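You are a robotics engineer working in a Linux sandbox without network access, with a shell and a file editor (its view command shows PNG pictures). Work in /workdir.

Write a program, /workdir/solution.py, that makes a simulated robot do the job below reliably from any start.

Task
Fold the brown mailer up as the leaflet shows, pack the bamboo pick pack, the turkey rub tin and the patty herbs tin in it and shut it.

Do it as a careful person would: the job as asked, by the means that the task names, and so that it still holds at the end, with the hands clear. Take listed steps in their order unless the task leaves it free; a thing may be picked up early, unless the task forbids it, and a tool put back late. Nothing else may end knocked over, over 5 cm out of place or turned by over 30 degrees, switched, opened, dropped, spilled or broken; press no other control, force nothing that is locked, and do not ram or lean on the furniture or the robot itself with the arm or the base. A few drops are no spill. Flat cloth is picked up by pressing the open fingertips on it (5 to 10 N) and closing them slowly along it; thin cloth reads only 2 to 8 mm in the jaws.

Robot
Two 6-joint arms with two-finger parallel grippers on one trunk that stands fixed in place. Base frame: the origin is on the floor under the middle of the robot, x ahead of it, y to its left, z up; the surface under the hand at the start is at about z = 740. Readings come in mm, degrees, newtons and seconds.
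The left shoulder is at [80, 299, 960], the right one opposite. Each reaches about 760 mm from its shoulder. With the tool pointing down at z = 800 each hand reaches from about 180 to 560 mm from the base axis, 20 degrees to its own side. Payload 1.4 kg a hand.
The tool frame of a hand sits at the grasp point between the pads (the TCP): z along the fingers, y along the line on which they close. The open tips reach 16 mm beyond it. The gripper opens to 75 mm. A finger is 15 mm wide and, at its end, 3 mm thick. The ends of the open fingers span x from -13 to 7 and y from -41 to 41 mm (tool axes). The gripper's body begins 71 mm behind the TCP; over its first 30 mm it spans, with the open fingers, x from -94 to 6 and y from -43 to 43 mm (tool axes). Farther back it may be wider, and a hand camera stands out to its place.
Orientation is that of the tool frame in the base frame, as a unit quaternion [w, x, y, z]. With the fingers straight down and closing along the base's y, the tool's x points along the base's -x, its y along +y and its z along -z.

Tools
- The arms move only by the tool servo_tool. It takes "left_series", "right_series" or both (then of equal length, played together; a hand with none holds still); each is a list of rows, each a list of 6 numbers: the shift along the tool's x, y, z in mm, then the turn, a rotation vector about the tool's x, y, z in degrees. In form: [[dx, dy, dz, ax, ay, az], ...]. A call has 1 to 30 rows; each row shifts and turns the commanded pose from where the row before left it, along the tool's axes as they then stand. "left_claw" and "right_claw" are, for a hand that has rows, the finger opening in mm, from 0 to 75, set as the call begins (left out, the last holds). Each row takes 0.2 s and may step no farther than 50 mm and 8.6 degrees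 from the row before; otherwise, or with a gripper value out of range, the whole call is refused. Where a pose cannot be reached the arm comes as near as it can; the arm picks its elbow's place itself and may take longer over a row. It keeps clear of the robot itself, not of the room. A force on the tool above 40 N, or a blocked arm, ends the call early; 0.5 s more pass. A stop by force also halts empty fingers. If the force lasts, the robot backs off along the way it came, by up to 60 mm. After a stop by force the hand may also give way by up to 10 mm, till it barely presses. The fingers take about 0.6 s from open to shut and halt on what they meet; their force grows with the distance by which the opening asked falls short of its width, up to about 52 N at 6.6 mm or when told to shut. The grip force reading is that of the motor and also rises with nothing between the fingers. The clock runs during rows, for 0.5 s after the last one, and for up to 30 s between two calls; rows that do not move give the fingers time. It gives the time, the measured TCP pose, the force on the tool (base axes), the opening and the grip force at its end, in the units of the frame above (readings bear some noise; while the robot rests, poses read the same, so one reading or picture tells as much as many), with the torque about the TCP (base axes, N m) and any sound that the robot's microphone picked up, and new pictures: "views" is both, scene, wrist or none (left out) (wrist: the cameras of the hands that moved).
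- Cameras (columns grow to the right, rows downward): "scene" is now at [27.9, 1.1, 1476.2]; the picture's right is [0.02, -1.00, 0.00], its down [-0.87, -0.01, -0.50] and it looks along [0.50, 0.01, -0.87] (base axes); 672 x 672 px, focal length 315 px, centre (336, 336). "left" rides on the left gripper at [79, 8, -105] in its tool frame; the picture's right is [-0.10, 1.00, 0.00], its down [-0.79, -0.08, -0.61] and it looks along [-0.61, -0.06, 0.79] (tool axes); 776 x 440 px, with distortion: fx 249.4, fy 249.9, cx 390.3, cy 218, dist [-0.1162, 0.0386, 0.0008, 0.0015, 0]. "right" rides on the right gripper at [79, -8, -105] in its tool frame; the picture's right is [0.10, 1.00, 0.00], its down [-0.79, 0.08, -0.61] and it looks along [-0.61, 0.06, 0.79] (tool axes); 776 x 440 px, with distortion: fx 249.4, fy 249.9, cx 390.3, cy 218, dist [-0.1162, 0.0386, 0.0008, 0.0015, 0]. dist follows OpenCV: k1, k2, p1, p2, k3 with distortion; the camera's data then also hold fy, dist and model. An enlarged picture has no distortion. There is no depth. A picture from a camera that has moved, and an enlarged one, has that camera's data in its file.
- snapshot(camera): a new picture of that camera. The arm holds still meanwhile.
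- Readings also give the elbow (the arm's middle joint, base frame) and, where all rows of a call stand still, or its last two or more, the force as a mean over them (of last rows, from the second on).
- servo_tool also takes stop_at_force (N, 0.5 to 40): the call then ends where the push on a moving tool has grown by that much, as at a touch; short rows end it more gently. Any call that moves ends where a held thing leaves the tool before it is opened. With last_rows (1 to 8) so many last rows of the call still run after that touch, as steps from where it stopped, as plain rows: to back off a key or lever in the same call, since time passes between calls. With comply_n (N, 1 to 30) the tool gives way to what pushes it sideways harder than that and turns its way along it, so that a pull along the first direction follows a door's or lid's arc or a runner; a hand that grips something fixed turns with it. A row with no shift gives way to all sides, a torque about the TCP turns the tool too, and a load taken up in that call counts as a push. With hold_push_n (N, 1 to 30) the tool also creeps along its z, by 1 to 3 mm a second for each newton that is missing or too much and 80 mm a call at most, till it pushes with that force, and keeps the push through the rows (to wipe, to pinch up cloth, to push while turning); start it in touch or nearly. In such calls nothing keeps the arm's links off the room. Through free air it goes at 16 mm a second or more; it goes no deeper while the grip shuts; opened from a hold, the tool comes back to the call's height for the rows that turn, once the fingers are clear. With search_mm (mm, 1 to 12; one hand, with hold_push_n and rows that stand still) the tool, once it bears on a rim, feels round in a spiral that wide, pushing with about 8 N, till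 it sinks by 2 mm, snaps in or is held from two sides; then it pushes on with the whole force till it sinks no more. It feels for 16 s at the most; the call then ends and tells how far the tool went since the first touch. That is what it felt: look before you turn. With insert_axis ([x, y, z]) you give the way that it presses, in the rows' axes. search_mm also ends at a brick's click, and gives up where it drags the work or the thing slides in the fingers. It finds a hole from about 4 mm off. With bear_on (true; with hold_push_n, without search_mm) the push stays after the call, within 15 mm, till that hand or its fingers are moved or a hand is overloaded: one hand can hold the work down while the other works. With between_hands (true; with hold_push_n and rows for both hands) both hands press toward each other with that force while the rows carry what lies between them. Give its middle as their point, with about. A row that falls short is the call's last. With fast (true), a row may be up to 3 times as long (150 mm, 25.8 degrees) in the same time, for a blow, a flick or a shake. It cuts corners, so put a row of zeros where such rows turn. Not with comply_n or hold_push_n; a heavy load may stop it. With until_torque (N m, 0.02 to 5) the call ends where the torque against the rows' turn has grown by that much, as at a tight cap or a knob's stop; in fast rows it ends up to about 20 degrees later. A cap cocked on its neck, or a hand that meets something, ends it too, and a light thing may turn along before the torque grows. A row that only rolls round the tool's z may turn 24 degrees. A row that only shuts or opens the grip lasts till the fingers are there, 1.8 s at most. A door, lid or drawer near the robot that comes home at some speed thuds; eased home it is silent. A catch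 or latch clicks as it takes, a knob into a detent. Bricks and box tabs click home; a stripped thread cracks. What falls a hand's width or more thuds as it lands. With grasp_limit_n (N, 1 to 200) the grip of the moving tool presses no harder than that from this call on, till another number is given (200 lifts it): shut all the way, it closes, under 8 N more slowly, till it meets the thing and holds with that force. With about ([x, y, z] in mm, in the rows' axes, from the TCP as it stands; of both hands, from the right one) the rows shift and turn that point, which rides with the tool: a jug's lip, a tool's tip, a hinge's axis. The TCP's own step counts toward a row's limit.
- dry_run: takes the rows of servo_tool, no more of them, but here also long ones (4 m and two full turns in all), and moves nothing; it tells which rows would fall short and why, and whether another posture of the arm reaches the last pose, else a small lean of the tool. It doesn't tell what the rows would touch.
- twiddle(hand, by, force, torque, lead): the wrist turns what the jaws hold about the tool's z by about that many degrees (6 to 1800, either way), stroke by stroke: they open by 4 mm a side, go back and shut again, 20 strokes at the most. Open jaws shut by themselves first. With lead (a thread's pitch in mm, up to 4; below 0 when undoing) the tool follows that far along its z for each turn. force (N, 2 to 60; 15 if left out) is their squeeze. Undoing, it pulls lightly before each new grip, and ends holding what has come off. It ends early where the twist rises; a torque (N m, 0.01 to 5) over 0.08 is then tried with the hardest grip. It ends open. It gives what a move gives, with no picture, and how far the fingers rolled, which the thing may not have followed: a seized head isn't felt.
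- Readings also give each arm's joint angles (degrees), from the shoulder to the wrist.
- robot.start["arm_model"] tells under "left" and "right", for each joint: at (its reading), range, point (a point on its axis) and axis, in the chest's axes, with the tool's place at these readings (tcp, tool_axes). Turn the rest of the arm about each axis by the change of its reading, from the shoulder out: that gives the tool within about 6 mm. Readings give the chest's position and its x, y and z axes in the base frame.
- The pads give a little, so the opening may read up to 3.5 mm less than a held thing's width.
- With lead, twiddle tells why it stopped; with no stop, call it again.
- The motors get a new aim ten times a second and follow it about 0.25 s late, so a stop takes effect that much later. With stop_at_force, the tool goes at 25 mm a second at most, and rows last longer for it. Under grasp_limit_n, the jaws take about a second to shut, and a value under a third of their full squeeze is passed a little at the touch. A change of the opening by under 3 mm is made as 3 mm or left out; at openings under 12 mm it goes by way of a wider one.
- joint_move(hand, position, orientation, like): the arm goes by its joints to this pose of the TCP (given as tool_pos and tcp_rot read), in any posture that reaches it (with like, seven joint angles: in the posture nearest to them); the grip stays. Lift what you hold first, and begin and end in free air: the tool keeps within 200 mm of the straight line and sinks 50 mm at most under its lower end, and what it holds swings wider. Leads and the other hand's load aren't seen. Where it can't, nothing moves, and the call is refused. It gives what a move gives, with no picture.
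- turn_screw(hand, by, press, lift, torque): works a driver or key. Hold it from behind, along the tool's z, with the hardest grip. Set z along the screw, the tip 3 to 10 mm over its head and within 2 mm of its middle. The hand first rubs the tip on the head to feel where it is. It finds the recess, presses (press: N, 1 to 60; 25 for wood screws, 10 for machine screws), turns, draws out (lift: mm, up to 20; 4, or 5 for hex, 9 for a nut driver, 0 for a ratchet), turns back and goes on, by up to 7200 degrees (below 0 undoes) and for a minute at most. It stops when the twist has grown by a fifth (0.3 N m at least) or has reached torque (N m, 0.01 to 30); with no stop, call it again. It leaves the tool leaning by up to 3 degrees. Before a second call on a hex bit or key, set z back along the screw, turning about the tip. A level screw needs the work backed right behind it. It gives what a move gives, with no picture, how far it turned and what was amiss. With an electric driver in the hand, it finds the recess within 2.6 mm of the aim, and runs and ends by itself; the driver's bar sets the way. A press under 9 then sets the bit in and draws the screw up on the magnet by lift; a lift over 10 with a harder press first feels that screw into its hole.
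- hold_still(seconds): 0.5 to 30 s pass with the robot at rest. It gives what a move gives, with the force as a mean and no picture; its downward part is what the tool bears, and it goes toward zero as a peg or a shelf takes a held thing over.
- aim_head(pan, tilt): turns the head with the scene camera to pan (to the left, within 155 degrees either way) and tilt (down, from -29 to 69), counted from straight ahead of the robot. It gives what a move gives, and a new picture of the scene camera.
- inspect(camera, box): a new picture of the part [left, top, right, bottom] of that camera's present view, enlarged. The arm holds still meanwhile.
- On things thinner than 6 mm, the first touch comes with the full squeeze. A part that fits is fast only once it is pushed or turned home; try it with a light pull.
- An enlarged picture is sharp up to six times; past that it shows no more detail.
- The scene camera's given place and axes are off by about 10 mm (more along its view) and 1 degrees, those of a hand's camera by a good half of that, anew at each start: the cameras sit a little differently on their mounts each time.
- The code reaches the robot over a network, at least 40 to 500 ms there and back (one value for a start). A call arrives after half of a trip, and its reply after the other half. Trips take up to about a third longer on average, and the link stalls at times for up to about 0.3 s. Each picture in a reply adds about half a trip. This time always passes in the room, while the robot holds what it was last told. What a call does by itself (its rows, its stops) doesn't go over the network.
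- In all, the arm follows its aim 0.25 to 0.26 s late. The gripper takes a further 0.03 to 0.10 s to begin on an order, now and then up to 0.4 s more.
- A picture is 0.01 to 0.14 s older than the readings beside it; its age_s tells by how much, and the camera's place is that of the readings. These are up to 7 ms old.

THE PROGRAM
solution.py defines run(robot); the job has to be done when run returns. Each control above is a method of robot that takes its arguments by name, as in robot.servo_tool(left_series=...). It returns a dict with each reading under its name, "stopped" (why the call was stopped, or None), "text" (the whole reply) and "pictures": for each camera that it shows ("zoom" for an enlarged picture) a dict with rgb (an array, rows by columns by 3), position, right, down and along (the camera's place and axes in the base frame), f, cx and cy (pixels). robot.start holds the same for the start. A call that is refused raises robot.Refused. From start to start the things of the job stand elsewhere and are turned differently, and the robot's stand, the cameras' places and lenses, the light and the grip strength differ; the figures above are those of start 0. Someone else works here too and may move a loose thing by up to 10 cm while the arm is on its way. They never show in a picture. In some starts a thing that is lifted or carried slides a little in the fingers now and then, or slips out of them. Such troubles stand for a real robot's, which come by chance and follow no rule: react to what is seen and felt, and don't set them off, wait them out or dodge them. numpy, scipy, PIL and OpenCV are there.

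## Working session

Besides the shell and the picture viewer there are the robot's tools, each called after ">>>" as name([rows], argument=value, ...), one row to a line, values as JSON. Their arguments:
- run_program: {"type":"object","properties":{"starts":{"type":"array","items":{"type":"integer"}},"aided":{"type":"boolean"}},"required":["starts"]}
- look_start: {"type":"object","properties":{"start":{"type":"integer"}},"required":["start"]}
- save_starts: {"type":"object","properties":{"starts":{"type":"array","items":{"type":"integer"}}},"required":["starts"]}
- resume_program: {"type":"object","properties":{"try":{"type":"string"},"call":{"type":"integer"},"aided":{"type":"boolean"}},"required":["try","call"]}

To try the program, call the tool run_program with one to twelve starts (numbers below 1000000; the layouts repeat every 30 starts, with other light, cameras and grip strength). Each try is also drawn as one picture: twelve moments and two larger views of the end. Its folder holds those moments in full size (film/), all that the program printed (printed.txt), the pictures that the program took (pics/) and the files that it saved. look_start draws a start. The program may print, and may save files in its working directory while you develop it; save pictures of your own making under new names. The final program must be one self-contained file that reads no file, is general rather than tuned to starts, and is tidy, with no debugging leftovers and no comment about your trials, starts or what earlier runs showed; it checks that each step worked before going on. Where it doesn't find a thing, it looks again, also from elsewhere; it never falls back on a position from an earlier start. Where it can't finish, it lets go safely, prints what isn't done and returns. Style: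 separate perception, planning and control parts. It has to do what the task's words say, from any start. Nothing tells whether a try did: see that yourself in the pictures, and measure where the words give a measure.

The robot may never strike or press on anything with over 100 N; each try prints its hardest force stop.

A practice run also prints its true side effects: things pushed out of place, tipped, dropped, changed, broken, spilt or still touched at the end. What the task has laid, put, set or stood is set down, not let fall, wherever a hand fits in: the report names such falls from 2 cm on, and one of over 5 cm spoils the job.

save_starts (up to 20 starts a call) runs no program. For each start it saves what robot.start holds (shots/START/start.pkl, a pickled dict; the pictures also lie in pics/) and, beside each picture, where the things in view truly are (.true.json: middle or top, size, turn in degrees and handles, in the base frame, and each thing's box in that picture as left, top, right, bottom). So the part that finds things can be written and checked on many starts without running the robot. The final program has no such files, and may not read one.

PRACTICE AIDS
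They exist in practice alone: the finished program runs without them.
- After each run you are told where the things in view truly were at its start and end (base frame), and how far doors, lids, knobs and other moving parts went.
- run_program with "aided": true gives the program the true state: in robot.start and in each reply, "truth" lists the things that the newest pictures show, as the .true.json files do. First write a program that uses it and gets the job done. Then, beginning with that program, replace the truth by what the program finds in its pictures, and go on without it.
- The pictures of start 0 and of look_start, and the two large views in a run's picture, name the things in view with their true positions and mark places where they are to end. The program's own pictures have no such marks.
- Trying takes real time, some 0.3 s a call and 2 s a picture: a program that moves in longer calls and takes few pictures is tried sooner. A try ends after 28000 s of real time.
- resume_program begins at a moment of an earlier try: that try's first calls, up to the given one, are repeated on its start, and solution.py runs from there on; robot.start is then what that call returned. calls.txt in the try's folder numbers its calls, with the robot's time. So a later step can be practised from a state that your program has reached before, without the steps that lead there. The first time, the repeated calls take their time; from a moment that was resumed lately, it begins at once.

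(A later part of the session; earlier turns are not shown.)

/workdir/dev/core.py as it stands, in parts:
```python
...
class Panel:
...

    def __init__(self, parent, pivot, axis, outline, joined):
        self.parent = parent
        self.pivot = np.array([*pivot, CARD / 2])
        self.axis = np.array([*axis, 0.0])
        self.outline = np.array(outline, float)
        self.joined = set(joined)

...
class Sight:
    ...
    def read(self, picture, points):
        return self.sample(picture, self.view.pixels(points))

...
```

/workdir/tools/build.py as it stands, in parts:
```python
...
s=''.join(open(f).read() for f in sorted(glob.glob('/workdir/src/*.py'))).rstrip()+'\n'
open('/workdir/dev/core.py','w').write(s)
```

View /workdir/runs/079_start43/film.png

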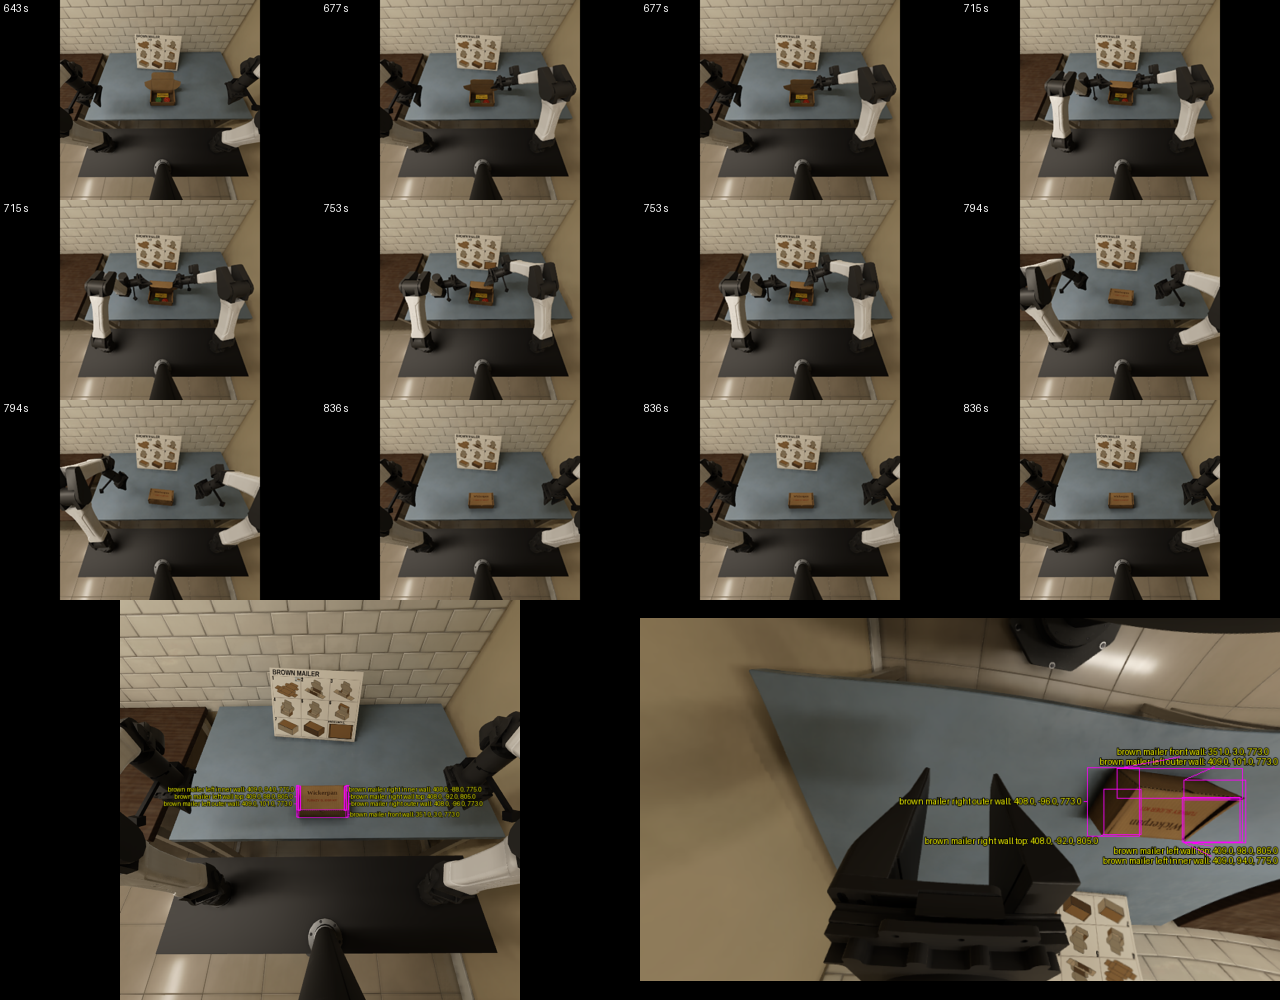

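```bash
cd /workdir; rm -rf old/src_u3c; cp -r src old/src_u3c; cat > tools/unused.py <<'E'
import ast,re,collections
src=open('/workdir/dev/core.py').read(); tree=ast.parse(src)
loads=collections.Counter()
for n in ast.walk(tree):
    if isinstance(n,ast.Name) and isinstance(n.ctx,ast.Load): loads[n.id]+=1
    if isinstance(n,ast.Attribute) and isinstance(n.ctx,ast.Load): loads[n.attr]+=1
calls=collections.defaultdict(list)
for n in ast.walk(tree):
    if isinstance(n,ast.Call):
        f=n.func; calls[f.id if isinstance(f,ast.Name) else f.attr if isinstance(f,ast.Attribute) else ''].append(n)
for n in ast.walk(tree):
    if isinstance(n,(ast.FunctionDef,ast.ClassDef)) and not loads[n.name] and not n.name.startswith('__') and n.name!='run': print('unused def',n.name,n.lineno)
    if isinstance(n,ast.Name) and isinstance(n.ctx,ast.Store) and not loads[n.id] and n.id!='_': print('unused name',n.id,n.lineno)
    if isinstance(n,ast.Attribute) and isinstance(n.ctx,ast.Store) and not loads[n.attr]: print('unused attr',n.attr,n.lineno)
    if isinstance(n,(ast.Import,ast.ImportFrom)):
        for a in n.names:
            if not loads[(a.asname or a.name).split('.')[0]]: print('unused import',a.name)
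    if isinstance(n,ast.FunctionDef):
        inner={m.id for m in ast.walk(n) if isinstance(m,ast.Name) and isinstance(m.ctx,ast.Load)}
        for m in ast.walk(n):
            if isinstance(m,ast.Name) and isinstance(m.ctx,ast.Store) and m.id not in inner and m.id!='_': print('unused local',n.name,m.id)
        args=[a.arg for a in n.args.args]; meth=args[:1]==['self']
        for a in args:
            if a not in inner and a!='self': print('unused param',n.name,a)
        for a in args[len(args)-len(n.args.defaults):]:
            i=args.index(a)-meth; name=n.name
            if name=='__init__': continue
            if not any(len(c.args)>i or any(isinstance(x,ast.Starred) for x in c.args) or any(k.arg in(a,None) for k in c.keywords) for c in calls[name]): print('never given',n.name,a,n.lineno)
print('longest line',max(map(len,src.splitlines())),'lines',len(src.splitlines()))
print([l.strip() for l in src.splitlines() if '#' in l and '# ===' not in l and not l.startswith('#') and '# --' not in l])
E
python3 tools/unused.py; cat src/00_head.py src/64_fold.py
```

```text
never given levelled height 114
never given apart lever 119
never given outline_samples spacing 543
never given touch opening 1133
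unused name EAR_X 150
unused local __init__ name
never given offset_of angle 1347
never given push point 1607
unused param _row_count hand
never given hold force 1929
never given push_through speed 1959
longest line 139 lines 2683
[]
"""Folds a roll-end mailer from its flat blank, packs three things into it and shuts it.

Lengths are in mm, angles in degrees, forces in N.  Poses are 4 x 4 matrices.
"""
import re
from contextlib import suppress
from functools import cached_property, partial

import cv2
import numpy as np
from scipy.ndimage import map_coordinates
from scipy.spatial.transform import Rotation

TABLE_Z = 740.0
HANDS = ("left", "right")


class Trouble(Exception):
    """A step did not work and can't be repaired where it was noticed."""


# ======================================================================================
# Steps: the back and front walls
#
# A crease springs back by some 65 degrees, so each is folded that much too far, or held till it is locked.
# ======================================================================================

def pry_wing(job):
    """Lifts the left wing off the table, so that a finger gets under it."""
    rig, hand = job.rig, "left"
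    pry, press, lift, angle = Pry(job.mailer, hand, "wing-", "wing-", (141.8, 184), 27), 5.0, 2.2, 45
    rig.swing({hand: backed_off(pry.aim(0, (-9, 0, 15)).tool, 30)}, claws={hand: pry.OPENING})
    job.work(hand, pry.aim(0, (-9, 0, 6)), speed=90)
    rig.settle(hand, within=2)
    job.work(hand, pry.aim(0, (-8, 0, -3)), pry.aim(0, (3, 0, -3)), speed=GENTLY)
    rig.trim[hand][:] = 0
    job.work(hand, pry.aim(0, pry.offset_of(rig.tool(hand)) + [0.3 * press, 0, -0.6], press, -3), speed=60)
    offset = pry.offset_of(rig.tool(hand))
    job.work(hand, *[pry.aim(step, offset, press, lift * min(step / 12, 1)) for step in np.linspace(0, angle, 7)[1:]], speed=70)
    clear = pry.aim(0.6 * angle, (-15, offset[1], 0))
    job.work(hand, pry.aim(0.7 * angle, offset, 0.6 * press), clear, raised(clear.tool, 15), speed=90)
    job.expect({"wing-": 18})


def take_flat_wing(job):
    """The left hand takes the left wing of the flat blank, while the right one holds the lid down."""
    rig, hand = job.rig, "left"
    job.hold("right", lid_rest)
    for _ in range(6):
        if job.mailer.angles["wing-"] < 11:
            pry_wing(job)
            job.look()
    if job.mailer.angles["wing-"] < 11:
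        raise Trouble("the wing could not be lifted")
    scoop, out = wing_grip(job.mailer, 0, 42, 20, depth=26), job.mailer.direction("floor", -1, 0, 0)
    rig.swing({hand: raised(shifted(scoop.tool, 50 * out), 25)}, claws={hand: 50})
    job.work(hand, raised(shifted(scoop.tool, 28 * out), 10), speed=80)
    rig.settle(hand, within=2)
    job.work(hand, shifted(scoop.tool, 28 * out), speed=GENTLY)
    job.work(hand, scoop, speed=50)
    job.expect({"wing-": 42})
    job.pinch(hand, scoop, "wing-", force=20)
    job.let_go("right")


def take_raised_wing(job):
    """The left hand takes the left wing of a lid that already stands off the table."""
    def plan(mailer):
        back, lid, wing = (mailer.angles[crease] for crease in ("back", "lid", "wing-"))
        usual, heading = between(BACK_WALL_ROLL, back + lid)
        return wing_grip(mailer, back, np.clip(usual, wing - 15, wing + 15), heading, lid=lid)

    aim = job.approach("left", plan, 45)
    job.work("left", backed_off(aim.tool, 40), aim, speed=70)
    job.pinch("left", aim, "wing-", force=20)


def raise_back_wall(job):
    """The left hand rolls the lid and the back wall over the floor by the wing; then both slide the mailer to the right."""
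    rig = job.rig
    job.hold("right", floor_press)
    mailer, place = job.mailer, job.layout.at(-10, -80, 11)
    job.work("left", *[wing_grip(mailer, *state, push=2.2) for state in BACK_WALL_ROLL if state[0] > mailer.angles["back"] + 5],
             wing_grip(mailer, 111, 0, -36, push=0.7, weight=3.5), speed=90)
    pull = 0.4 * unit((place - mailer.place)[:3, 3])
    states = [mailer.moved(blend(mailer.place, place, share)) for share in (0.02, 0.5, 1)]
    rig.follow({"right": [floor_press(state, 10, pull) for state in states] + [floor_press(states[-1], 10)],
                "left": [wing_grip(state, 105, 0, -36, weight=2) for state in states]}, speed=70)
    job.mailer = states[-1].folded({"back": 105, "lid": 5, "wing-": 0})
    job.let_go("right")
    rig.line("right", tool_at(job.mailer.point("floor", 290, -65, 105), attitude(job.mailer, "right", 28, 26, 20)), speed=200)


def overfold_back_wall(job):
    """The right hand presses the back wall far down, so that it stays upright; the left one bends the lid back."""
    rig, mailer = job.rig, job.mailer
    job.work("left", wing_grip(mailer, 118, -3, -36, weight=4.2), wing_grip(mailer, 138, -13, -36, weight=3.3), speed=80)
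    job.mailer = mailer.folded({"back": 136, "wing-": -8, "lid": 7})
    job.look()
    mailer, start = job.mailer, job.mailer.angles["back"]
    hold = WingHold(mailer, rig.tool("left"))
    rig.swing({"right": backed_off(back_press(mailer, start, gap=15).tool, 50)})
    job.work("right", back_press(mailer, start, gap=15), back_press(mailer, start), speed=90)
    force = min(28, rig.strongest("right", DOWN, TIP, lag=95))
    rig.follow({"right": [back_press(mailer, *press) for press in ((142, 8), (148, 15), (153, force))],
                "left": [hold.aim(mailer, *state) for state in ((142, 3, -10, 2), (148, 0, -12, 1), (153, -4, -12, 0))]},
               speed=60, wait=15)
    rig.follow({"right": [back_press(mailer, 153, force)], "left": [hold.aim(mailer, 153, -34, -6, push=-3)]}, speed=60)
    rig.follow({"right": [back_press(mailer, 148, 3), back_press(mailer, 132, gap=15)],
                "left": [hold.aim(mailer, 148, -22, -6, 1), hold.aim(mailer, 132, -10, -4, 1.5)]}, speed=90)
    rig.line("right", backed_off(rig.goal["right"].tool, 70), speed=200)
    job.stand_by("right")
    job.work("left", hold.aim(mailer, 112, -10, 0, 1), hold.aim(mailer, 98, -10, 4, 0.5))
    job.expect({"back": 98, "lid": -10, "wing-": 4})
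    return hold


def offer_front_wall(job, hold):
    """The left hand rocks the mailer back, so that the front wall comes off the table; the right one takes it."""
    rig = job.rig
    mailer = job.mailer.moved(job.layout.at(10, -20, 27))
    job.work("left", hold.aim(mailer, 75, -10, 10, 1), hold.aim(mailer, 50, -10, 18, 1.5), speed=80)
    job.mailer = mailer.folded({"back": 73, "wing-": 18}).rocked(22)
    job.look()
    tilt = job.mailer.tilt()
    job.expect({"front": 40 - tilt})
    aim = wall_grip(job.mailer, "right")
    rig.swing({"right": backed_off(aim.tool, 60)}, claws={"right": 72})
    job.work("right", aim, speed=80)
    job.pinch("right", aim, "front")
    tool = rig.tool("left")
    del job.grips["left"]
    job.work("left", tool, claw=30, wait=2)
    job.work("left", shifted(tool, job.mailer.direction("wing-", -50, 0, 0)), speed=150)
    job.park("left")


def raise_front_wall(job):
    tilt, mailer = job.mailer.tilt(), job.mailer.moved(job.layout.at(yaw=9))
    states = [(tilt, 40, 0), (tilt / 2, 50, 2), (0, 58, 3.5), (0, 80, 3.5), (0, 100, 3.5), (0, 80, 10)]
    job.work("right", *[wall_grip(mailer.rocked(rock).folded({"front": slope - rock}), "right", weight)
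                        for rock, slope, weight in states], speed=70)
    job.mailer, job.holder = mailer.folded({"front": 80, "back": 85, "wing-": 10}), "right"
    job.look()


def fold_long_walls(job):
    job.look()
    if job.mailer.angles["front"] > 25:
        return
    if job.mailer.angles["back"] > 15:
        take_raised_wing(job)
    else:
        if not job.layout.is_laid_ready(job.mailer.place, 2):
            make_room(job)
        take_flat_wing(job)
    raise_back_wall(job)
    offer_front_wall(job, overfold_back_wall(job))
    raise_front_wall(job)


# ======================================================================================
# Steps: the ears and the side walls, with one hand on the front wall
# ======================================================================================

def hold_front_wall(job, hand):
    """Makes a hand the holder, by the front wall; the other one lets go."""
    rig, former = job.rig, job.holder
    if former == hand:
        return
    if former is None:
        job.look()
    aim = job.approach(hand, lambda mailer: wall_grip(mailer.folded({"front": max(mailer.angles["front"], 45)}), hand), 45)
    job.work(hand, backed_off(aim.tool, 40), aim, speed=80)
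    rig.settle(hand, within=2)
    job.expect({"front": max(job.mailer.angles["front"], 45)})
    job.pinch(hand, aim, "front")
    job.holder, front = hand, job.mailer.angles["front"]
    if former:
        rig.follow({hand: [wall_grip(job.mailer, hand, 5)], former: [rig.goal[former].tool]})
        job.let_go(former, opening=32)
        job.stand_by(former)
    else:
        rig.line(hand, *[wall_grip(job.mailer.folded({"front": angle}), hand, 3.5) for angle in np.linspace(front, 86, 4)], speed=70)
        job.expect({"front": 86})
        carry_to(job, job.layout.at(), 86)


def carry_to(job, place, front):
    """The holder slides the mailer to a place and sets the front wall's angle."""
    hand, before = job.holder, job.mailer
    job.mailer = before.moved(place).folded({"front": front})
    job.rig.line(hand, wall_grip(before, hand, 2), wall_grip(job.mailer, hand, 2), wall_grip(job.mailer, hand, 10), speed=60)
    job.look()


def fold_ear(job, hand, wall):
    rig, end, rest = job.rig, 155, 82
    sweep = ear_sweep(job.mailer.folded({"back": max(job.mailer.angles["back"], 76)}), hand, wall)
    force = job.push_through(sweep, end)
    for _ in range(3):
        lag = sweep.lag(end, rig.tool(hand))
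        if lag < 3:
            break
        force += min(lag, 15) * 0.13
        job.work(hand, sweep.aim(end, force), speed=80)
    clear = sweep.aim(rest, gap=12)
    job.work(hand, *[sweep.aim(rest + share * (end - rest), 0.6 * share * force) for share in (0.8, 0.6, 0.4, 0.2, 0)],
             clear, backed_off(clear.tool, 70), speed=120)
    job.expect({sweep.crease: rest})
    job.stand_by(hand)
    job.look()


def fold_ears(job, hand):
    hold_front_wall(job, other(hand))
    place = job.layout.at(yaw=9 * outward(hand))
    if apart(job.mailer.place, place) > 20:
        carry_to(job, place, 80)
    for wall in ("front", "back"):
        ear = f"{wall}_ear{SIDES[side_of(hand)]}"
        for _ in range(3):
            if job.mailer.angles[ear] < 65:
                fold_ear(job, hand, wall)
        if job.mailer.angles[ear] < 65:
            raise Trouble(f"the {hand} {wall} ear doesn't stay in")


def heel(job, tilt=45):
    """The holder heels the mailer over, so that the far side wall comes off the table by a finger's breadth."""
    rig, hand, lean = job.rig, job.holder, outward(job.holder)
    rig.line(hand, wall_grip(job.mailer.folded({"front": 80}), hand))
    mailer = job.mailer.folded({"front": 80}).moved(job.layout.at(-5, 40 * lean, -5 * lean))
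    rig.line(hand, *[heeling(mailer, hand, angle, 2.6 * min(angle / 15, 1)) for angle in np.linspace(0, tilt, 5)], speed=100)
    job.mailer = mailer.folded({"outer" + SIDES[lean]: 17, "front": 91}).moved(job.layout.at())
    rig.line(hand, *[heeling(mailer, hand, angle, 0.06 * max(angle - 20, 0)) for angle in np.linspace(tilt, 0, 5)[1:]],
             wall_grip(job.mailer.folded({"front": 80}), hand, 2), wall_grip(job.mailer, hand, 10), speed=100)
    job.look()


def pull_back_wall_up(job, hand):
    """Pulls the back wall upright by its ear: an ear that stands too high would keep the side wall from rolling in."""
    mailer, ear = job.mailer, "back_ear" + SIDES[side_of(hand)]
    aim, upright = ear_grip(mailer, hand), mailer.folded({"back": 92, ear: 88})
    job.rig.swing({hand: backed_off(aim.tool, 70)}, claws={hand: 40})
    job.work(hand, aim, speed=90)
    job.pinch(hand, aim, ear, force=20)
    job.work(hand, ear_grip(upright.folded({"back": (92 + mailer.angles["back"]) / 2}), hand, 1), ear_grip(upright, hand, 4), speed=60)
    del job.grips[hand]
    job.work(hand, ear_grip(upright, hand, 2), claw=30, grasp_limit_n=200, wait=3)
    job.work(hand, ear_grip(upright, hand), backed_off(ear_grip(upright, hand).tool, 70), speed=150)
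    job.mailer = upright.folded({"back": 86})
    job.stand_by(hand)
    job.look()


def press_tabs_home(job, roll):
    """Pinches the double wall hard, then lightly, and drags its inner wall down.  Gives whether the tabs clicked."""
    hand, clicks = roll.hand, 0
    for squeeze in (5, 4, 6):
        job.work(hand, roll.straddling(24, 2), claw=25, grasp_limit_n=200, speed=30, wait=1)
        for height, force, grip_force, wait in ((30, -1, 200, 5), (28, 0, squeeze, 3), (22, 9, squeeze, 3), (16, 14, squeeze, 3)):
            job.work(hand, roll.straddling(height, force), claw=0, grasp_limit_n=grip_force, speed=20 if force < 0 else 120, wait=wait)
            clicks += job.rig.clicks()
            if clicks > 1:
                return True
    return clicks > 0


def roll_side_wall(job, hand):
    """Raises a side wall, rolls it over the ears and presses its tabs into their slots."""
    rig, roll = job.rig, Roll(job.mailer, hand)
    start = job.mailer.angles[roll.outer]
    rig.swing({hand: backed_off(roll.raising(start, gap=30).tool, 30)}, claws={hand: 0})
    job.work(hand, roll.raising(start, gap=25), roll.raising(start, gap=3), speed=90)
    job.work(hand, *[roll.raising(angle, 1.8 * min((angle - start) / 20, 1)) for angle in np.linspace(start, 90, 7)[1:]], speed=80)
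    job.work(hand, roll.rolling(45), claw=WIDE_OPEN, wait=2)
    job.work(hand, *[roll.rolling(angle) for angle in (60, 75, 90, 105, 120, 130)], speed=60)
    job.work(hand, roll.straddling(30, 3), claw=40, speed=60, wait=2)
    latched = press_tabs_home(job, roll)
    job.work(hand, roll.straddling(22), claw=35, grasp_limit_n=200, wait=3)
    job.work(hand, backed_off(roll.straddling(22).tool, 20), roll.straddling(95), speed=150)
    locked = {kind + SIDES[roll.side]: angle for kind, angle in DOUBLE_WALL.items()}
    job.expect(locked)
    if latched:
        job.latched.update(locked)
        job.seen = job.mailer
    job.stand_by(hand)
    job.look()
    if not latched:
        raise Trouble(f"the tabs of the {hand} side wall did not click home")


def fold_side(job, hand):
    hold_front_wall(job, other(hand))
    outer = "outer" + SIDES[side_of(hand)]
    for tilt in (45, 55):
        if job.mailer.angles[outer] < 10:
            job.park(hand)
            heel(job, tilt)
    if job.mailer.angles[outer] < 10:
        raise Trouble(f"the {hand} side wall doesn't come off the table")
    if job.mailer.angles["back"] < 85:
        pull_back_wall_up(job, hand)
    roll_side_wall(job, hand)
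```

```bash
cd /workdir && grep -n "EAR_X" src/*.py; grep -n -A3 "def levelled\|def apart\|def outline_samples" src/*.py; grep -n "leading_corner\|\.push(\|_row_count" src/*.py; awk 'length>130{print FILENAME": "FNR": "length}' src/*.py; grep -n "name" src/20_mailer.py | head
```

```text
src/20_mailer.py:12:EAR_X = 95.0
src/10_geometry.py:93:def levelled(matrix, height=0.0):
src/10_geometry.py-94-    """The pose laid flat on the table."""
src/10_geometry.py-95-    return on_table(*matrix[:2, 3], yaw_of(matrix), height)
src/10_geometry.py-96-
--
src/10_geometry.py:98:def apart(a, b, lever=100.0):
src/10_geometry.py-99-    """How far two poses are apart, with their turn counted on a lever."""
src/10_geometry.py-100-    step = difference(a, b)
src/10_geometry.py-101-    return np.linalg.norm(step[:3]) + lever * np.radians(np.linalg.norm(step[3:]))
--
src/32_blank.py:5:def outline_samples(names, spacing=4.0):
src/32_blank.py-6-    """Points along the cut edges of panels on the flat blank: their panels, places and outward normals."""
src/32_blank.py-7-    owners, points, normals = [], [], []
src/32_blank.py-8-    for name in names:
src/40_plan.py:83:def leading_corner(rotation, opening, direction):
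src/40_plan.py:93:    corner = leading_corner(rotation, opening, direction)
src/50_control.py:162:    def _row_count(self, hand, a, b, speed):
src/50_control.py:175:            count = max(self._row_count(hand, last[hand], ends[hand], speed) for hand in paths)
src/36_track.py: 176: 131
src/36_track.py: 213: 134
src/36_track.py: 225: 139
src/64_fold.py: 163: 133
src/64_fold.py: 227: 135
src/64_fold.py: 242: 135
src/64_fold.py: 255: 131
5:# Panels are named by kind, with "+" or "-" for the side of x on which they lie.
64:    for name, panel in right_side.items():
65:        panels[name + "+"] = panel
66:        panels[name + "-"] = panel.mirrored(flip_x=True)
67:        panels[name + "-"].parent = panel.parent.replace("+", "-")
97:    def frame(self, name):
99:        if name not in self._frames:
100:            panel = PANELS[name]
101:            self._frames[name] = self.frame(panel.parent) @ about(panel.pivot, turn(panel.axis * self.angles[name]))
102:        return self._frames[name]
```

```bash
cd /workdir && cat src/20_mailer.py src/21_items.py src/36_track.py
```

```text
# ======================================================================================
# Models: the mailer
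#
# Mailer frame: origin under the middle of its floor, x to its right, y to its lid, z up.
# Panels are named by kind, with "+" or "-" for the side of x on which they lie.
# ======================================================================================

CARD = 3.0
HALF_DEPTH = 56.4
HALF_LENGTH = 98.2
WALL = 63.0
EAR_X = 95.0
WING_X = 87.0
HINGE = 119.5
LID = 109.5


class Panel:
    """A flat piece of the blank.  Its outline runs anticlockwise; cut edges are the free ones."""

    def __init__(self, parent, pivot, axis, outline, joined):
        self.parent = parent
        self.pivot = np.array([*pivot, CARD / 2])
        self.axis = np.array([*axis, 0.0])
        self.outline = np.array(outline, float)
        self.joined = set(joined)

    def mirrored(self, flip_x):
        """The same panel on the other side of the y axis (flip_x) or of the x axis."""
        flip = np.array([-1, 1] if flip_x else [1, -1])
        count = len(self.outline)
        return Panel(self.parent, self.pivot[:2] * flip, -self.axis[:2] * flip, (self.outline * flip)[::-1],
                     [(count - 2 - edge) % count for edge in self.joined])


def _both_halves(half):
    return half + [(-x, y) for x, y in half[::-1]]


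def _build_panels():
    notch = [(4, -109.2), (8.5, -112.5), (11, -119.4)]
    corner = [(83, 264), (81.3, 272.6), (76.4, 280), (69, 284.8), (60.5, 286.5)]
    panels = {
        "floor": Panel(None, (0, 0), (1, 0), _both_halves([(98.2, -56.4), (98.2, 56.4)]), range(4)),
        "front": Panel("floor", (0, -56.4), (-1, 0), _both_halves(notch + [(96, -119.4), (96, -56.4)]), [3, 4, 5]),
        "back": Panel("floor", (0, 56.4), (1, 0), _both_halves([(96, 56.4), (96, 119.5)]), range(4)),
        "lid": Panel("back", (0, 119.5), (1, 0), _both_halves([(88.3, 119.5), (88.3, 229)]), range(4)),
        "tuck": Panel("lid", (0, 229), (1, 0), _both_halves([(83, 229)] + corner), [11]),
    }
    back_ear = Panel("back", (95, 0), (0, -1),
                     [(95, 59.3), (144.5, 59.3), (148.3, 63), (148.3, 101), (123, 115.3), (95, 117.4)], [5])
    front_ear = back_ear.mirrored(flip_x=False)
    front_ear.parent = "front"
    right_side = {
        "back_ear": back_ear,
        "front_ear": front_ear,
        "outer": Panel("floor", (98.2, 0), (0, -1), [(98.2, -58), (162.2, -58), (162.2, 58), (98.2, 58)], [1, 3]),
        "rim": Panel("outer+", (161.2, 0), (0, -1), [(161.2, -53.6), (168, -53.6), (168, 53.6), (161.2, 53.6)], [1, 3]),
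        "inner": Panel("rim+", (168, 0), (0, -1), [(168, -53.6), (230.2, -51.3), (230.2, 51.3), (168, 53.6)], [3]),
        "wing": Panel("lid", (87, 0), (0, -1),
                      [(87, 122), (97, 123.3), (110, 129.8), (122, 140.5), (133, 154.2), (141.8, 168), (141.8, 203.8),
                       (87, 223.3)], [7]),
    }
    for name, panel in right_side.items():
        panels[name + "+"] = panel
        panels[name + "-"] = panel.mirrored(flip_x=True)
        panels[name + "-"].parent = panel.parent.replace("+", "-")
    return panels


PANELS = _build_panels()
CREASES = list(PANELS)[1:]
SIDES = {1: "+", -1: "-"}
DOUBLE_WALL = {"outer": 90, "rim": 80, "inner": 99, "front_ear": 90, "back_ear": 90}


class Mailer:
    """Where the mailer is and how far each crease is folded."""

    def __init__(self, place, angles=None):
        self.place = place
        self.angles = {**dict.fromkeys(CREASES, 0.0), **(angles or {})}
        self._frames = {"floor": place}

    def folded(self, angles):
        return Mailer(self.place, {**self.angles, **angles})

    def moved(self, place):
        return Mailer(place, self.angles)

    def way_to(self, place, angles, steps=3):
        """The states through which the mailer comes to another place and other folds."""
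        return [Mailer(blend(self.place, place, share),
                       {crease: angle + share * (angles.get(crease, angle) - angle) for crease, angle in self.angles.items()})
                for share in np.arange(1, steps + 1) / steps]

    def frame(self, name):
        """The pose that takes a panel's points from the flat blank to the base frame."""
        if name not in self._frames:
            panel = PANELS[name]
            self._frames[name] = self.frame(panel.parent) @ about(panel.pivot, turn(panel.axis * self.angles[name]))
        return self._frames[name]

    def point(self, name, *flat):
        return carry(self.frame(name), flat)

    def direction(self, name, *flat):
        return self.frame(name)[:3, :3] @ np.array(flat, float)

    def tilt(self):
        return np.degrees(np.arcsin(-self.place[2, 1]))

    def rocked(self, tilt):
        """The mailer rocked back over its back crease, so that its front is in the air."""
        return self.moved(self.place @ about(PANELS["back"].pivot, rot_x(-tilt)))

    def heeled(self, side, tilt):
        """The mailer heeled over to a side, whose outer wall stays flat on the table."""
        outer = "outer" + SIDES[side]
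        return self.moved(self.place @ about(PANELS[outer].pivot, rot_y(side * tilt))).folded({outer: tilt})


# ======================================================================================
# Models: the things to pack
# ======================================================================================

class Item:
    """A thing to pack.  Its frame is under its middle, x along its length.  Its berth is in the mailer's frame."""

    def __init__(self, name, colour, length, width, height, berth):
        self.name, self.colour, self.width, self.height, self.berth = name, np.array(colour), width, height, berth
        self.round = length == width
        if self.round:
            outline = [(width / 2 * cos(angle), width / 2 * sin(angle)) for angle in range(0, 360, 15)]
        else:
            outline = [(x * length / 2, y * width / 2) for x in (-1, 0, 1) for y in (-1, 1)]
        self.corners = np.array([(x, y, z) for x, y in outline for z in (0, height)], float)
        self.radius = np.linalg.norm(outline, axis=1).max()

    def is_berthed(self, place):
        """Whether it lies clear of where the wings and the tuck flap come down, and of the other items' berths."""
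        return np.all(np.abs(place[:2, 3] - self.berth) < ([9, 6] if self.round else [25, 4]))


ITEMS = (Item("bamboo pick pack", (0.29, -1.42), 100, 40, 18, (0, 34)),
         Item("turkey rub tin", (1.04, -0.44), 53, 53, 20, (36, -12)),
         Item("patty herbs tin", (-0.48, -0.70), 53, 53, 20, (-36, -12)))


# ======================================================================================
# Perception: the mailer in any state of folding
#
# The edges of its panels are matched to the pictures of all cameras at once: where card meets
# something else by the change of hue, where card lies before card by the change of light.
# ======================================================================================

class Edges:
    """Points along the cut edges and the creases of all panels, on the flat blank."""

    def __init__(self, spacing=6.0):
        panels, points, normals, cut = [], [], [], []
        for index, (name, panel) in enumerate(PANELS.items()):
            for edge, (a, b) in enumerate(zip(panel.outline, np.roll(panel.outline, -1, 0))):
                along, count = unit([*(b - a), 0]), int(np.linalg.norm(b - a) // spacing)
                on_crease = np.linalg.norm(np.cross(panel.axis, [*(a + b) / 2, CARD / 2] - panel.pivot)) < 0.5
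                if edge not in panel.joined or (on_crease and panel.parent):
                    for share in (np.arange(count) + 0.5) / max(count, 1):
                        panels.append(index)
                        points.append([*(a + share * (b - a)), CARD / 2])
                        normals.append([along[1], -along[0], 0])
                        cut.append(not on_crease)
        self.panels, self.points, self.normals, self.cut = map(np.array, (panels, points, normals, cut))


def hangs_on(name, crease):
    return name is not None and (name == crease or hangs_on(PANELS[name].parent, crease))


def _panel_map():
    """Which panel covers each square millimetre of the blank, counted from 1."""
    cells = np.zeros((500, 500), np.uint8)
    for index, panel in enumerate(PANELS.values()):
        cv2.fillPoly(cells, [np.round(panel.outline + MAP_ORIGIN).astype(np.int32)], index + 1)
    return cells.T


EDGES = Edges()
MAP_ORIGIN = np.array([250, 160])
PANEL_MAP = _panel_map()
MOVED_BY = np.array([[hangs_on(name, crease) for crease in CREASES] for name in PANELS])


def first_hits(frames, eye, points):
    """How far before each point the line of sight first meets a panel: below 0 behind it, minus infinity if it meets none."""
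    turns, shifts = frames[:, :3, :3], frames[:, :3, 3]
    origins, rays = (eye - shifts)[:, None] @ turns, (points - eye) @ turns
    shares = (CARD / 2 - origins[..., 2]) / (rays[..., 2] + 1e-9)
    cells = np.clip(origins[..., :2] + shares[..., None] * rays[..., :2] + MAP_ORIGIN + 0.5, 0, 499).astype(int)
    hit = (PANEL_MAP[cells[..., 0], cells[..., 1]] == np.arange(1, len(frames) + 1)[:, None]) & (shares > 0)
    return (1 - np.where(hit, shares, np.inf).min(0)) * np.linalg.norm(points - eye, axis=1)


class SeenEdges:
    """The mailer's edge points as a camera would see them.  `across` points out of the panel, square to the line of sight."""

    def __init__(self, mailer, eye):
        frames = np.array([mailer.frame(name) for name in PANELS])
        turns = frames[EDGES.panels, :3, :3]
        middles = np.einsum("nij,nj->ni", turns, EDGES.points) + frames[EDGES.panels, :3, 3]
        outward, faces = np.einsum("nij,nj->ni", turns, EDGES.normals), turns[:, :, 2]
        rays = (middles - eye) / np.linalg.norm(middles - eye, axis=1)[:, None]
        across = np.cross(np.cross(faces, outward), rays)
        self.length = np.linalg.norm(across, axis=1) + 1e-9
        self.breadth = np.abs((across * outward).sum(1)) / self.length
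        self.across = across * (np.sign((across * outward).sum(1)) / self.length)[:, None]
        self.outward, self.middles = outward, middles
        thickness = CARD / 2 * np.where(EDGES.cut, np.abs((faces * self.across).sum(1)), 1)
        self.rims = middles + thickness[:, None] * self.across
        visible = first_hits(frames, eye, middles - 2 * outward) < 2
        backdrop = first_hits(frames, eye, self.rims + 2.5 * self.across)
        folds = np.abs([0, *mailer.angles.values()])[EDGES.panels] > 45
        self.skyline = visible & np.isinf(backdrop)
        self.inner = visible & np.isfinite(backdrop) & (backdrop < 2) & (EDGES.cut | folds)


class Sight:
    """What a picture says of the card: how much each pixel is like it, and where it has sharp lines.  NaN where hidden."""

    def __init__(self, view, card_brownness, obstacles):
        self.view, self.eye = view, view.camera[:3, 3]
        hidden = np.zeros(view.rgb.shape[:2], np.uint8)
        for part in obstacles:
            pixels = view.pixels(part)
            pixels = np.clip(pixels[np.isfinite(pixels[:, 0])], -9999, 9999).astype(np.int32)
            if len(pixels) > 2:
                cv2.fillConvexPoly(hidden, cv2.convexHull(pixels), 1)
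        hues = hue(view.rgb)
        coloured = np.abs(hues[..., 0] + 0.62 * hues[..., 1] - 0.02) > 0.3
        hidden |= cv2.dilate(cv2.morphologyEx(coloured.astype(np.uint8), cv2.MORPH_OPEN, np.ones((3, 3))), np.ones((7, 7)))
        unknown = np.where(hidden, np.nan, 0).astype(np.float32)
        self.brown = np.minimum(brownness(view.rgb) - card_brownness, 0.1) + unknown
        self.card = np.clip((self.brown + 0.24) / 0.16, 0, 1)
        light = np.log(view.rgb[..., 0] + view.rgb[..., 1] + 30)
        slopes = [cv2.Sobel(light, cv2.CV_32F, dx, 1 - dx) ** 2 for dx in (0, 1)]
        ridges = np.sqrt(cv2.GaussianBlur(sum(slopes), (0, 0), 1.2))
        self.ridges = ridges / np.median(ridges[brownness(view.rgb) > card_brownness - 0.3]) + unknown
        self.lines = np.clip((cv2.dilate(np.nan_to_num(self.ridges), np.ones((5, 5))) - 2.2) / 2, 0, 1) + unknown

    def read(self, picture, points):
        return self.sample(picture, self.view.pixels(points))

    @staticmethod
    def sample(picture, pixels):
        flat = np.nan_to_num(pixels, nan=-9, posinf=-9, neginf=-9).astype(np.float32).reshape(-1, pixels.shape[-2], 2)
        return cv2.remap(picture, flat, None, cv2.INTER_LINEAR, borderValue=np.nan).reshape(pixels.shape[:-1])

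    def support(self, edges, slack, move=lambda points: points):
        """How much the picture speaks for these edges, each within some slack.  `move` may give many places for them."""
        depth = np.minimum(slack / (edges.breadth + 1e-3), 14)[:, None]
        inside = self.read(self.card, move(edges.middles - depth * edges.outward))
        outside = self.read(self.card, move(edges.rims + slack * edges.across))
        lines = self.read(self.lines, move(edges.middles))
        weight = edges.length * np.minimum(edges.breadth / 0.25, 1)
        score = np.nan_to_num(inside - 1) + np.nan_to_num(inside * (1 - 1.7 * outside)) * edges.skyline
        return (weight * score + edges.length * np.nan_to_num(inside * 0.6 * (lines - 0.4)) * edges.inner).sum(-1)

    def offsets(self, edges, span):
        """How far across each edge point the nearest fitting edge of the picture lies, and how sure it is (NaN if hidden)."""
        points = np.where(edges.skyline[:, None], edges.rims, edges.middles)
        pixels = self.view.pixels(points)
        steps = self.view.pixels(points + edges.across) - pixels
        pixel = (steps / np.linalg.norm(steps, axis=1)[:, None])[:, None]
        offsets = np.linspace(-span, span, int(2 * span) + 9)
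        line = pixels[:, None] + offsets[:, None] * steps[:, None]
        gate = self.sample(self.card, line - 3 * pixel) * (1 - self.sample(self.card, line + 3 * pixel))
        drop = self.sample(self.brown, line - pixel) - self.sample(self.brown, line + pixel)
        ridges = self.sample(self.ridges, line)
        strength = np.where(edges.skyline[:, None], drop / 0.15, ridges / 4)
        fitting = np.where(edges.skyline[:, None], gate, (ridges > 2.8) * self.sample(self.card, line))
        peaks = (strength > np.roll(strength, 1, 1)) & (strength >= np.roll(strength, -1, 1))
        weight = np.nan_to_num(peaks * fitting * np.exp(-0.5 * (offsets / span) ** 2) / np.maximum(strength, 1) ** 0.7)
        found, score = peak_offsets(np.nan_to_num(strength), weight, offsets)
        trust = np.clip(2 * score - 0.5, 0, 1) * edges.length * (edges.skyline + 0.4 * edges.inner)
        return found, trust + 0 * gate[:, len(offsets) // 2]


def total_support(sights, mailer):
    return sum(sight.support(SeenEdges(mailer, sight.eye), 4) for sight in sights)


def looks_shut(sights, mailer):
    """Whether the pictures fit a shut lid clearly better than one that stands ajar or has sprung open."""
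    shut, *others = [total_support(sights, mailer.folded({"lid": lid, "tuck": tuck}))
                     for lid, tuck in ((90, 90), (80, 97), (70, 103), (55, 50), (45, 65))]
    return shut > max(others) + 25


class Tracker:
    """Fits the mailer to pictures, beginning with what is expected.

    A crease is the less sure, the more it is expected to have moved since it was last seen; `doubts` holds the least
    spread for each.  `holds` lists the gripped panels, each with points between the fingers (base frame) and where on
    the flat blank these are.
    """

    PIVOT = PANELS["back"].pivot

    def __init__(self, expected, seen, doubts, sights, holds):
        self.expected, self.sights, self.holds = expected, sights, holds
        self.changes = np.array([expected.angles[crease] - seen.angles[crease] for crease in CREASES])
        rocking = [2, 10, 2] if abs(expected.tilt()) > 8 else [0.2, 0.2, 0.2]
        folding = np.maximum([doubts[crease] for crease in CREASES], (10 + 0.4 * np.abs(self.changes)) * (self.changes != 0))
        self.spreads = np.r_[25, 25, rocking, 8, folding]

    def state(self, values):
        """The mailer after a shift and a turn about its back crease, and with its creases folded further."""
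        place = self.expected.place @ pose(self.PIVOT) @ twist(values[:6]) @ pose(-self.PIVOT)
        return Mailer(place, dict(zip(CREASES, values[6:] + list(self.expected.angles.values()))))

    def locate(self, reach):
        """The best fit within a reach of the expected place, and the share of the outline in view that agrees with it."""
        values = self._refine(np.zeros(len(self.spreads)), [], (4, 4))[0]
        values = self._search_place(values, reach)
        if np.abs(self.changes).max() > 20:
            values = max([values] + [np.r_[values[:6], -share * self.changes] for share in np.linspace(0, 1, 21)], key=self._merit)
        for index in 6 + np.flatnonzero(self.spreads[6:] > 5):
            values = self._search_angle(values, index)
        values, agreement = self._refine(values, self.sights, (14, 10, 7, 5, 3, 3))
        return self.state(values), agreement

    def _search_place(self, values, reach):
        mailer, step = self.state(values), max(reach / 10, 5)
        edges = [SeenEdges(mailer, sight.eye) for sight in self.sights]
        shifts = np.stack(np.meshgrid(*[np.arange(-reach, reach + 1, step)] * 2, [0]), -1).reshape(-1, 3)
        pivot, best = carry(mailer.place, self.PIVOT), (-np.inf, None)
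        for yaw in np.arange(-reach, reach + 1, 2 * step) / 4:
            def move(points):
                return carry(about(pivot, rot_z(yaw)), points) + (shifts @ self.expected.place[:3, :3].T * [1, 1, 0])[:, None]
            scores = sum(sight.support(seen, step, move) for sight, seen in zip(self.sights, edges))
            scores -= 0.2 * np.linalg.norm(shifts, axis=1) + 0.5 * abs(yaw)
            if scores.max() > best[0]:
                best = scores.max(), np.r_[shifts[scores.argmax()], 0, 0, yaw, np.zeros(len(CREASES))]
        return values + best[1]

    def _search_angle(self, values, index):
        crease = CREASES[index - 6]
        panel, spread = PANELS[crease], self.spreads[index]
        lever = np.linalg.norm(np.cross(panel.axis, EDGES.points[MOVED_BY[EDGES.panels, index - 6]] - panel.pivot), axis=1).max()
        step = min(np.degrees(7 / lever), 4)
        changes = np.arange(-(2.5 * spread // step), 2.5 * spread // step + 1) * step
        changes = changes[np.abs(self.expected.angles[crease] + changes - 75) < 105]
        return max([values] + [np.r_[values[:index], change, values[index + 1:]] for change in changes], key=self._merit)

    def _merit(self, values):
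        mailer = self.state(values)
        return (total_support(self.sights, mailer) - 2 * np.abs(values / self.spreads)[6:].sum()
                - np.log1p(self._slips(mailer)[0] ** 2).sum())

    def _slopes(self, mailer, panels, points, directions):
        """How far points of panels move along directions, for each unit of each value."""
        axes = np.vstack([mailer.place[:3, :3].T] + [mailer.direction(crease, *PANELS[crease].axis) for crease in CREASES])
        pivots = np.array([carry(mailer.place, self.PIVOT)] * 3 + [mailer.point(crease, *PANELS[crease].pivot) for crease in CREASES])
        turning = np.radians(np.cross(points, directions) @ axes.T - directions @ np.cross(axes, pivots).T)
        turning[:, 3:] *= MOVED_BY[panels]
        return np.c_[directions @ self.expected.place[:3, :3], turning]

    def _slips(self, mailer):
        """How far the gripped panels are from the fingers, in units of what is likely; and the slopes of that."""
        misses, slopes = [np.zeros(0)], [np.zeros((0, len(self.spreads)))]
        for name, points, on_blank in self.holds:
            frame = mailer.frame(name)
            for direction in (frame[:3, :3] / [5, 5, 1.5]).T:
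                misses.append((points - carry(frame, on_blank)) @ direction)
                slopes.append(self._slopes(mailer, list(PANELS).index(name), carry(frame, on_blank), np.tile(direction, (len(points), 1))))
        return np.concatenate(misses), np.vstack(slopes)

    def _refine(self, values, sights, spans):
        """Robust least squares on the edges.  Each camera may sit a little off its known place."""
        count, agreed, in_view = len(values), 0, 0
        play = np.concatenate([self.spreads] + [[0.3] * 3 + [0.02] * 3 if sight.view.name == "scene" else [1.5] * 3 + [0.5] * 3
                                                for sight in sights])
        values = np.r_[values, np.zeros(len(play) - count)]
        for span in spans:
            mailer, agreed, in_view = self.state(values[:count]), 0, 0
            misses, slopes = self._slips(mailer)
            rows = [(misses, np.pad(slopes, ((0, 0), (0, len(play) - count))), np.ones(len(misses)))]
            for index, sight in enumerate(sights):
                edges, own = SeenEdges(mailer, sight.eye), slice(count + 6 * index, count + 6 * index + 6)
                slopes = np.zeros((len(edges.rims), len(play)))
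                slopes[:, :count] = self._slopes(mailer, EDGES.panels, edges.rims, edges.across)
                slopes[:, own] = np.c_[edges.across, np.radians(np.cross(edges.rims - sight.eye, edges.across))]
                drift = (slopes[:, own] @ values[own])[:, None] * edges.across
                edges.rims, edges.middles = edges.rims + drift, edges.middles + drift
                found, trust = sight.offsets(edges, span)
                used, scale = trust > 0, max(span / 3.5, 1.2)
                rows.append((found[used] / scale, slopes[used] / scale, 0.4 * trust[used]))
                clear = edges.skyline & np.isfinite(trust) & (edges.breadth > 0.2)
                agreed, in_view = agreed + (clear & used & (np.abs(found) < 2)).sum(), in_view + clear.sum()
            misses, slopes, trust = (np.concatenate(column) for column in zip(*rows))
            step = np.zeros(len(play))
            for _ in range(4):
                weighted = slopes.T * trust / (1 + (misses - slopes @ step) ** 2)
                step = np.linalg.solve(weighted @ slopes + np.diag(play ** -2.0), weighted @ misses - values / play ** 2)
            values = values + step
        return values[:count], agreed / (in_view + 20)
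```

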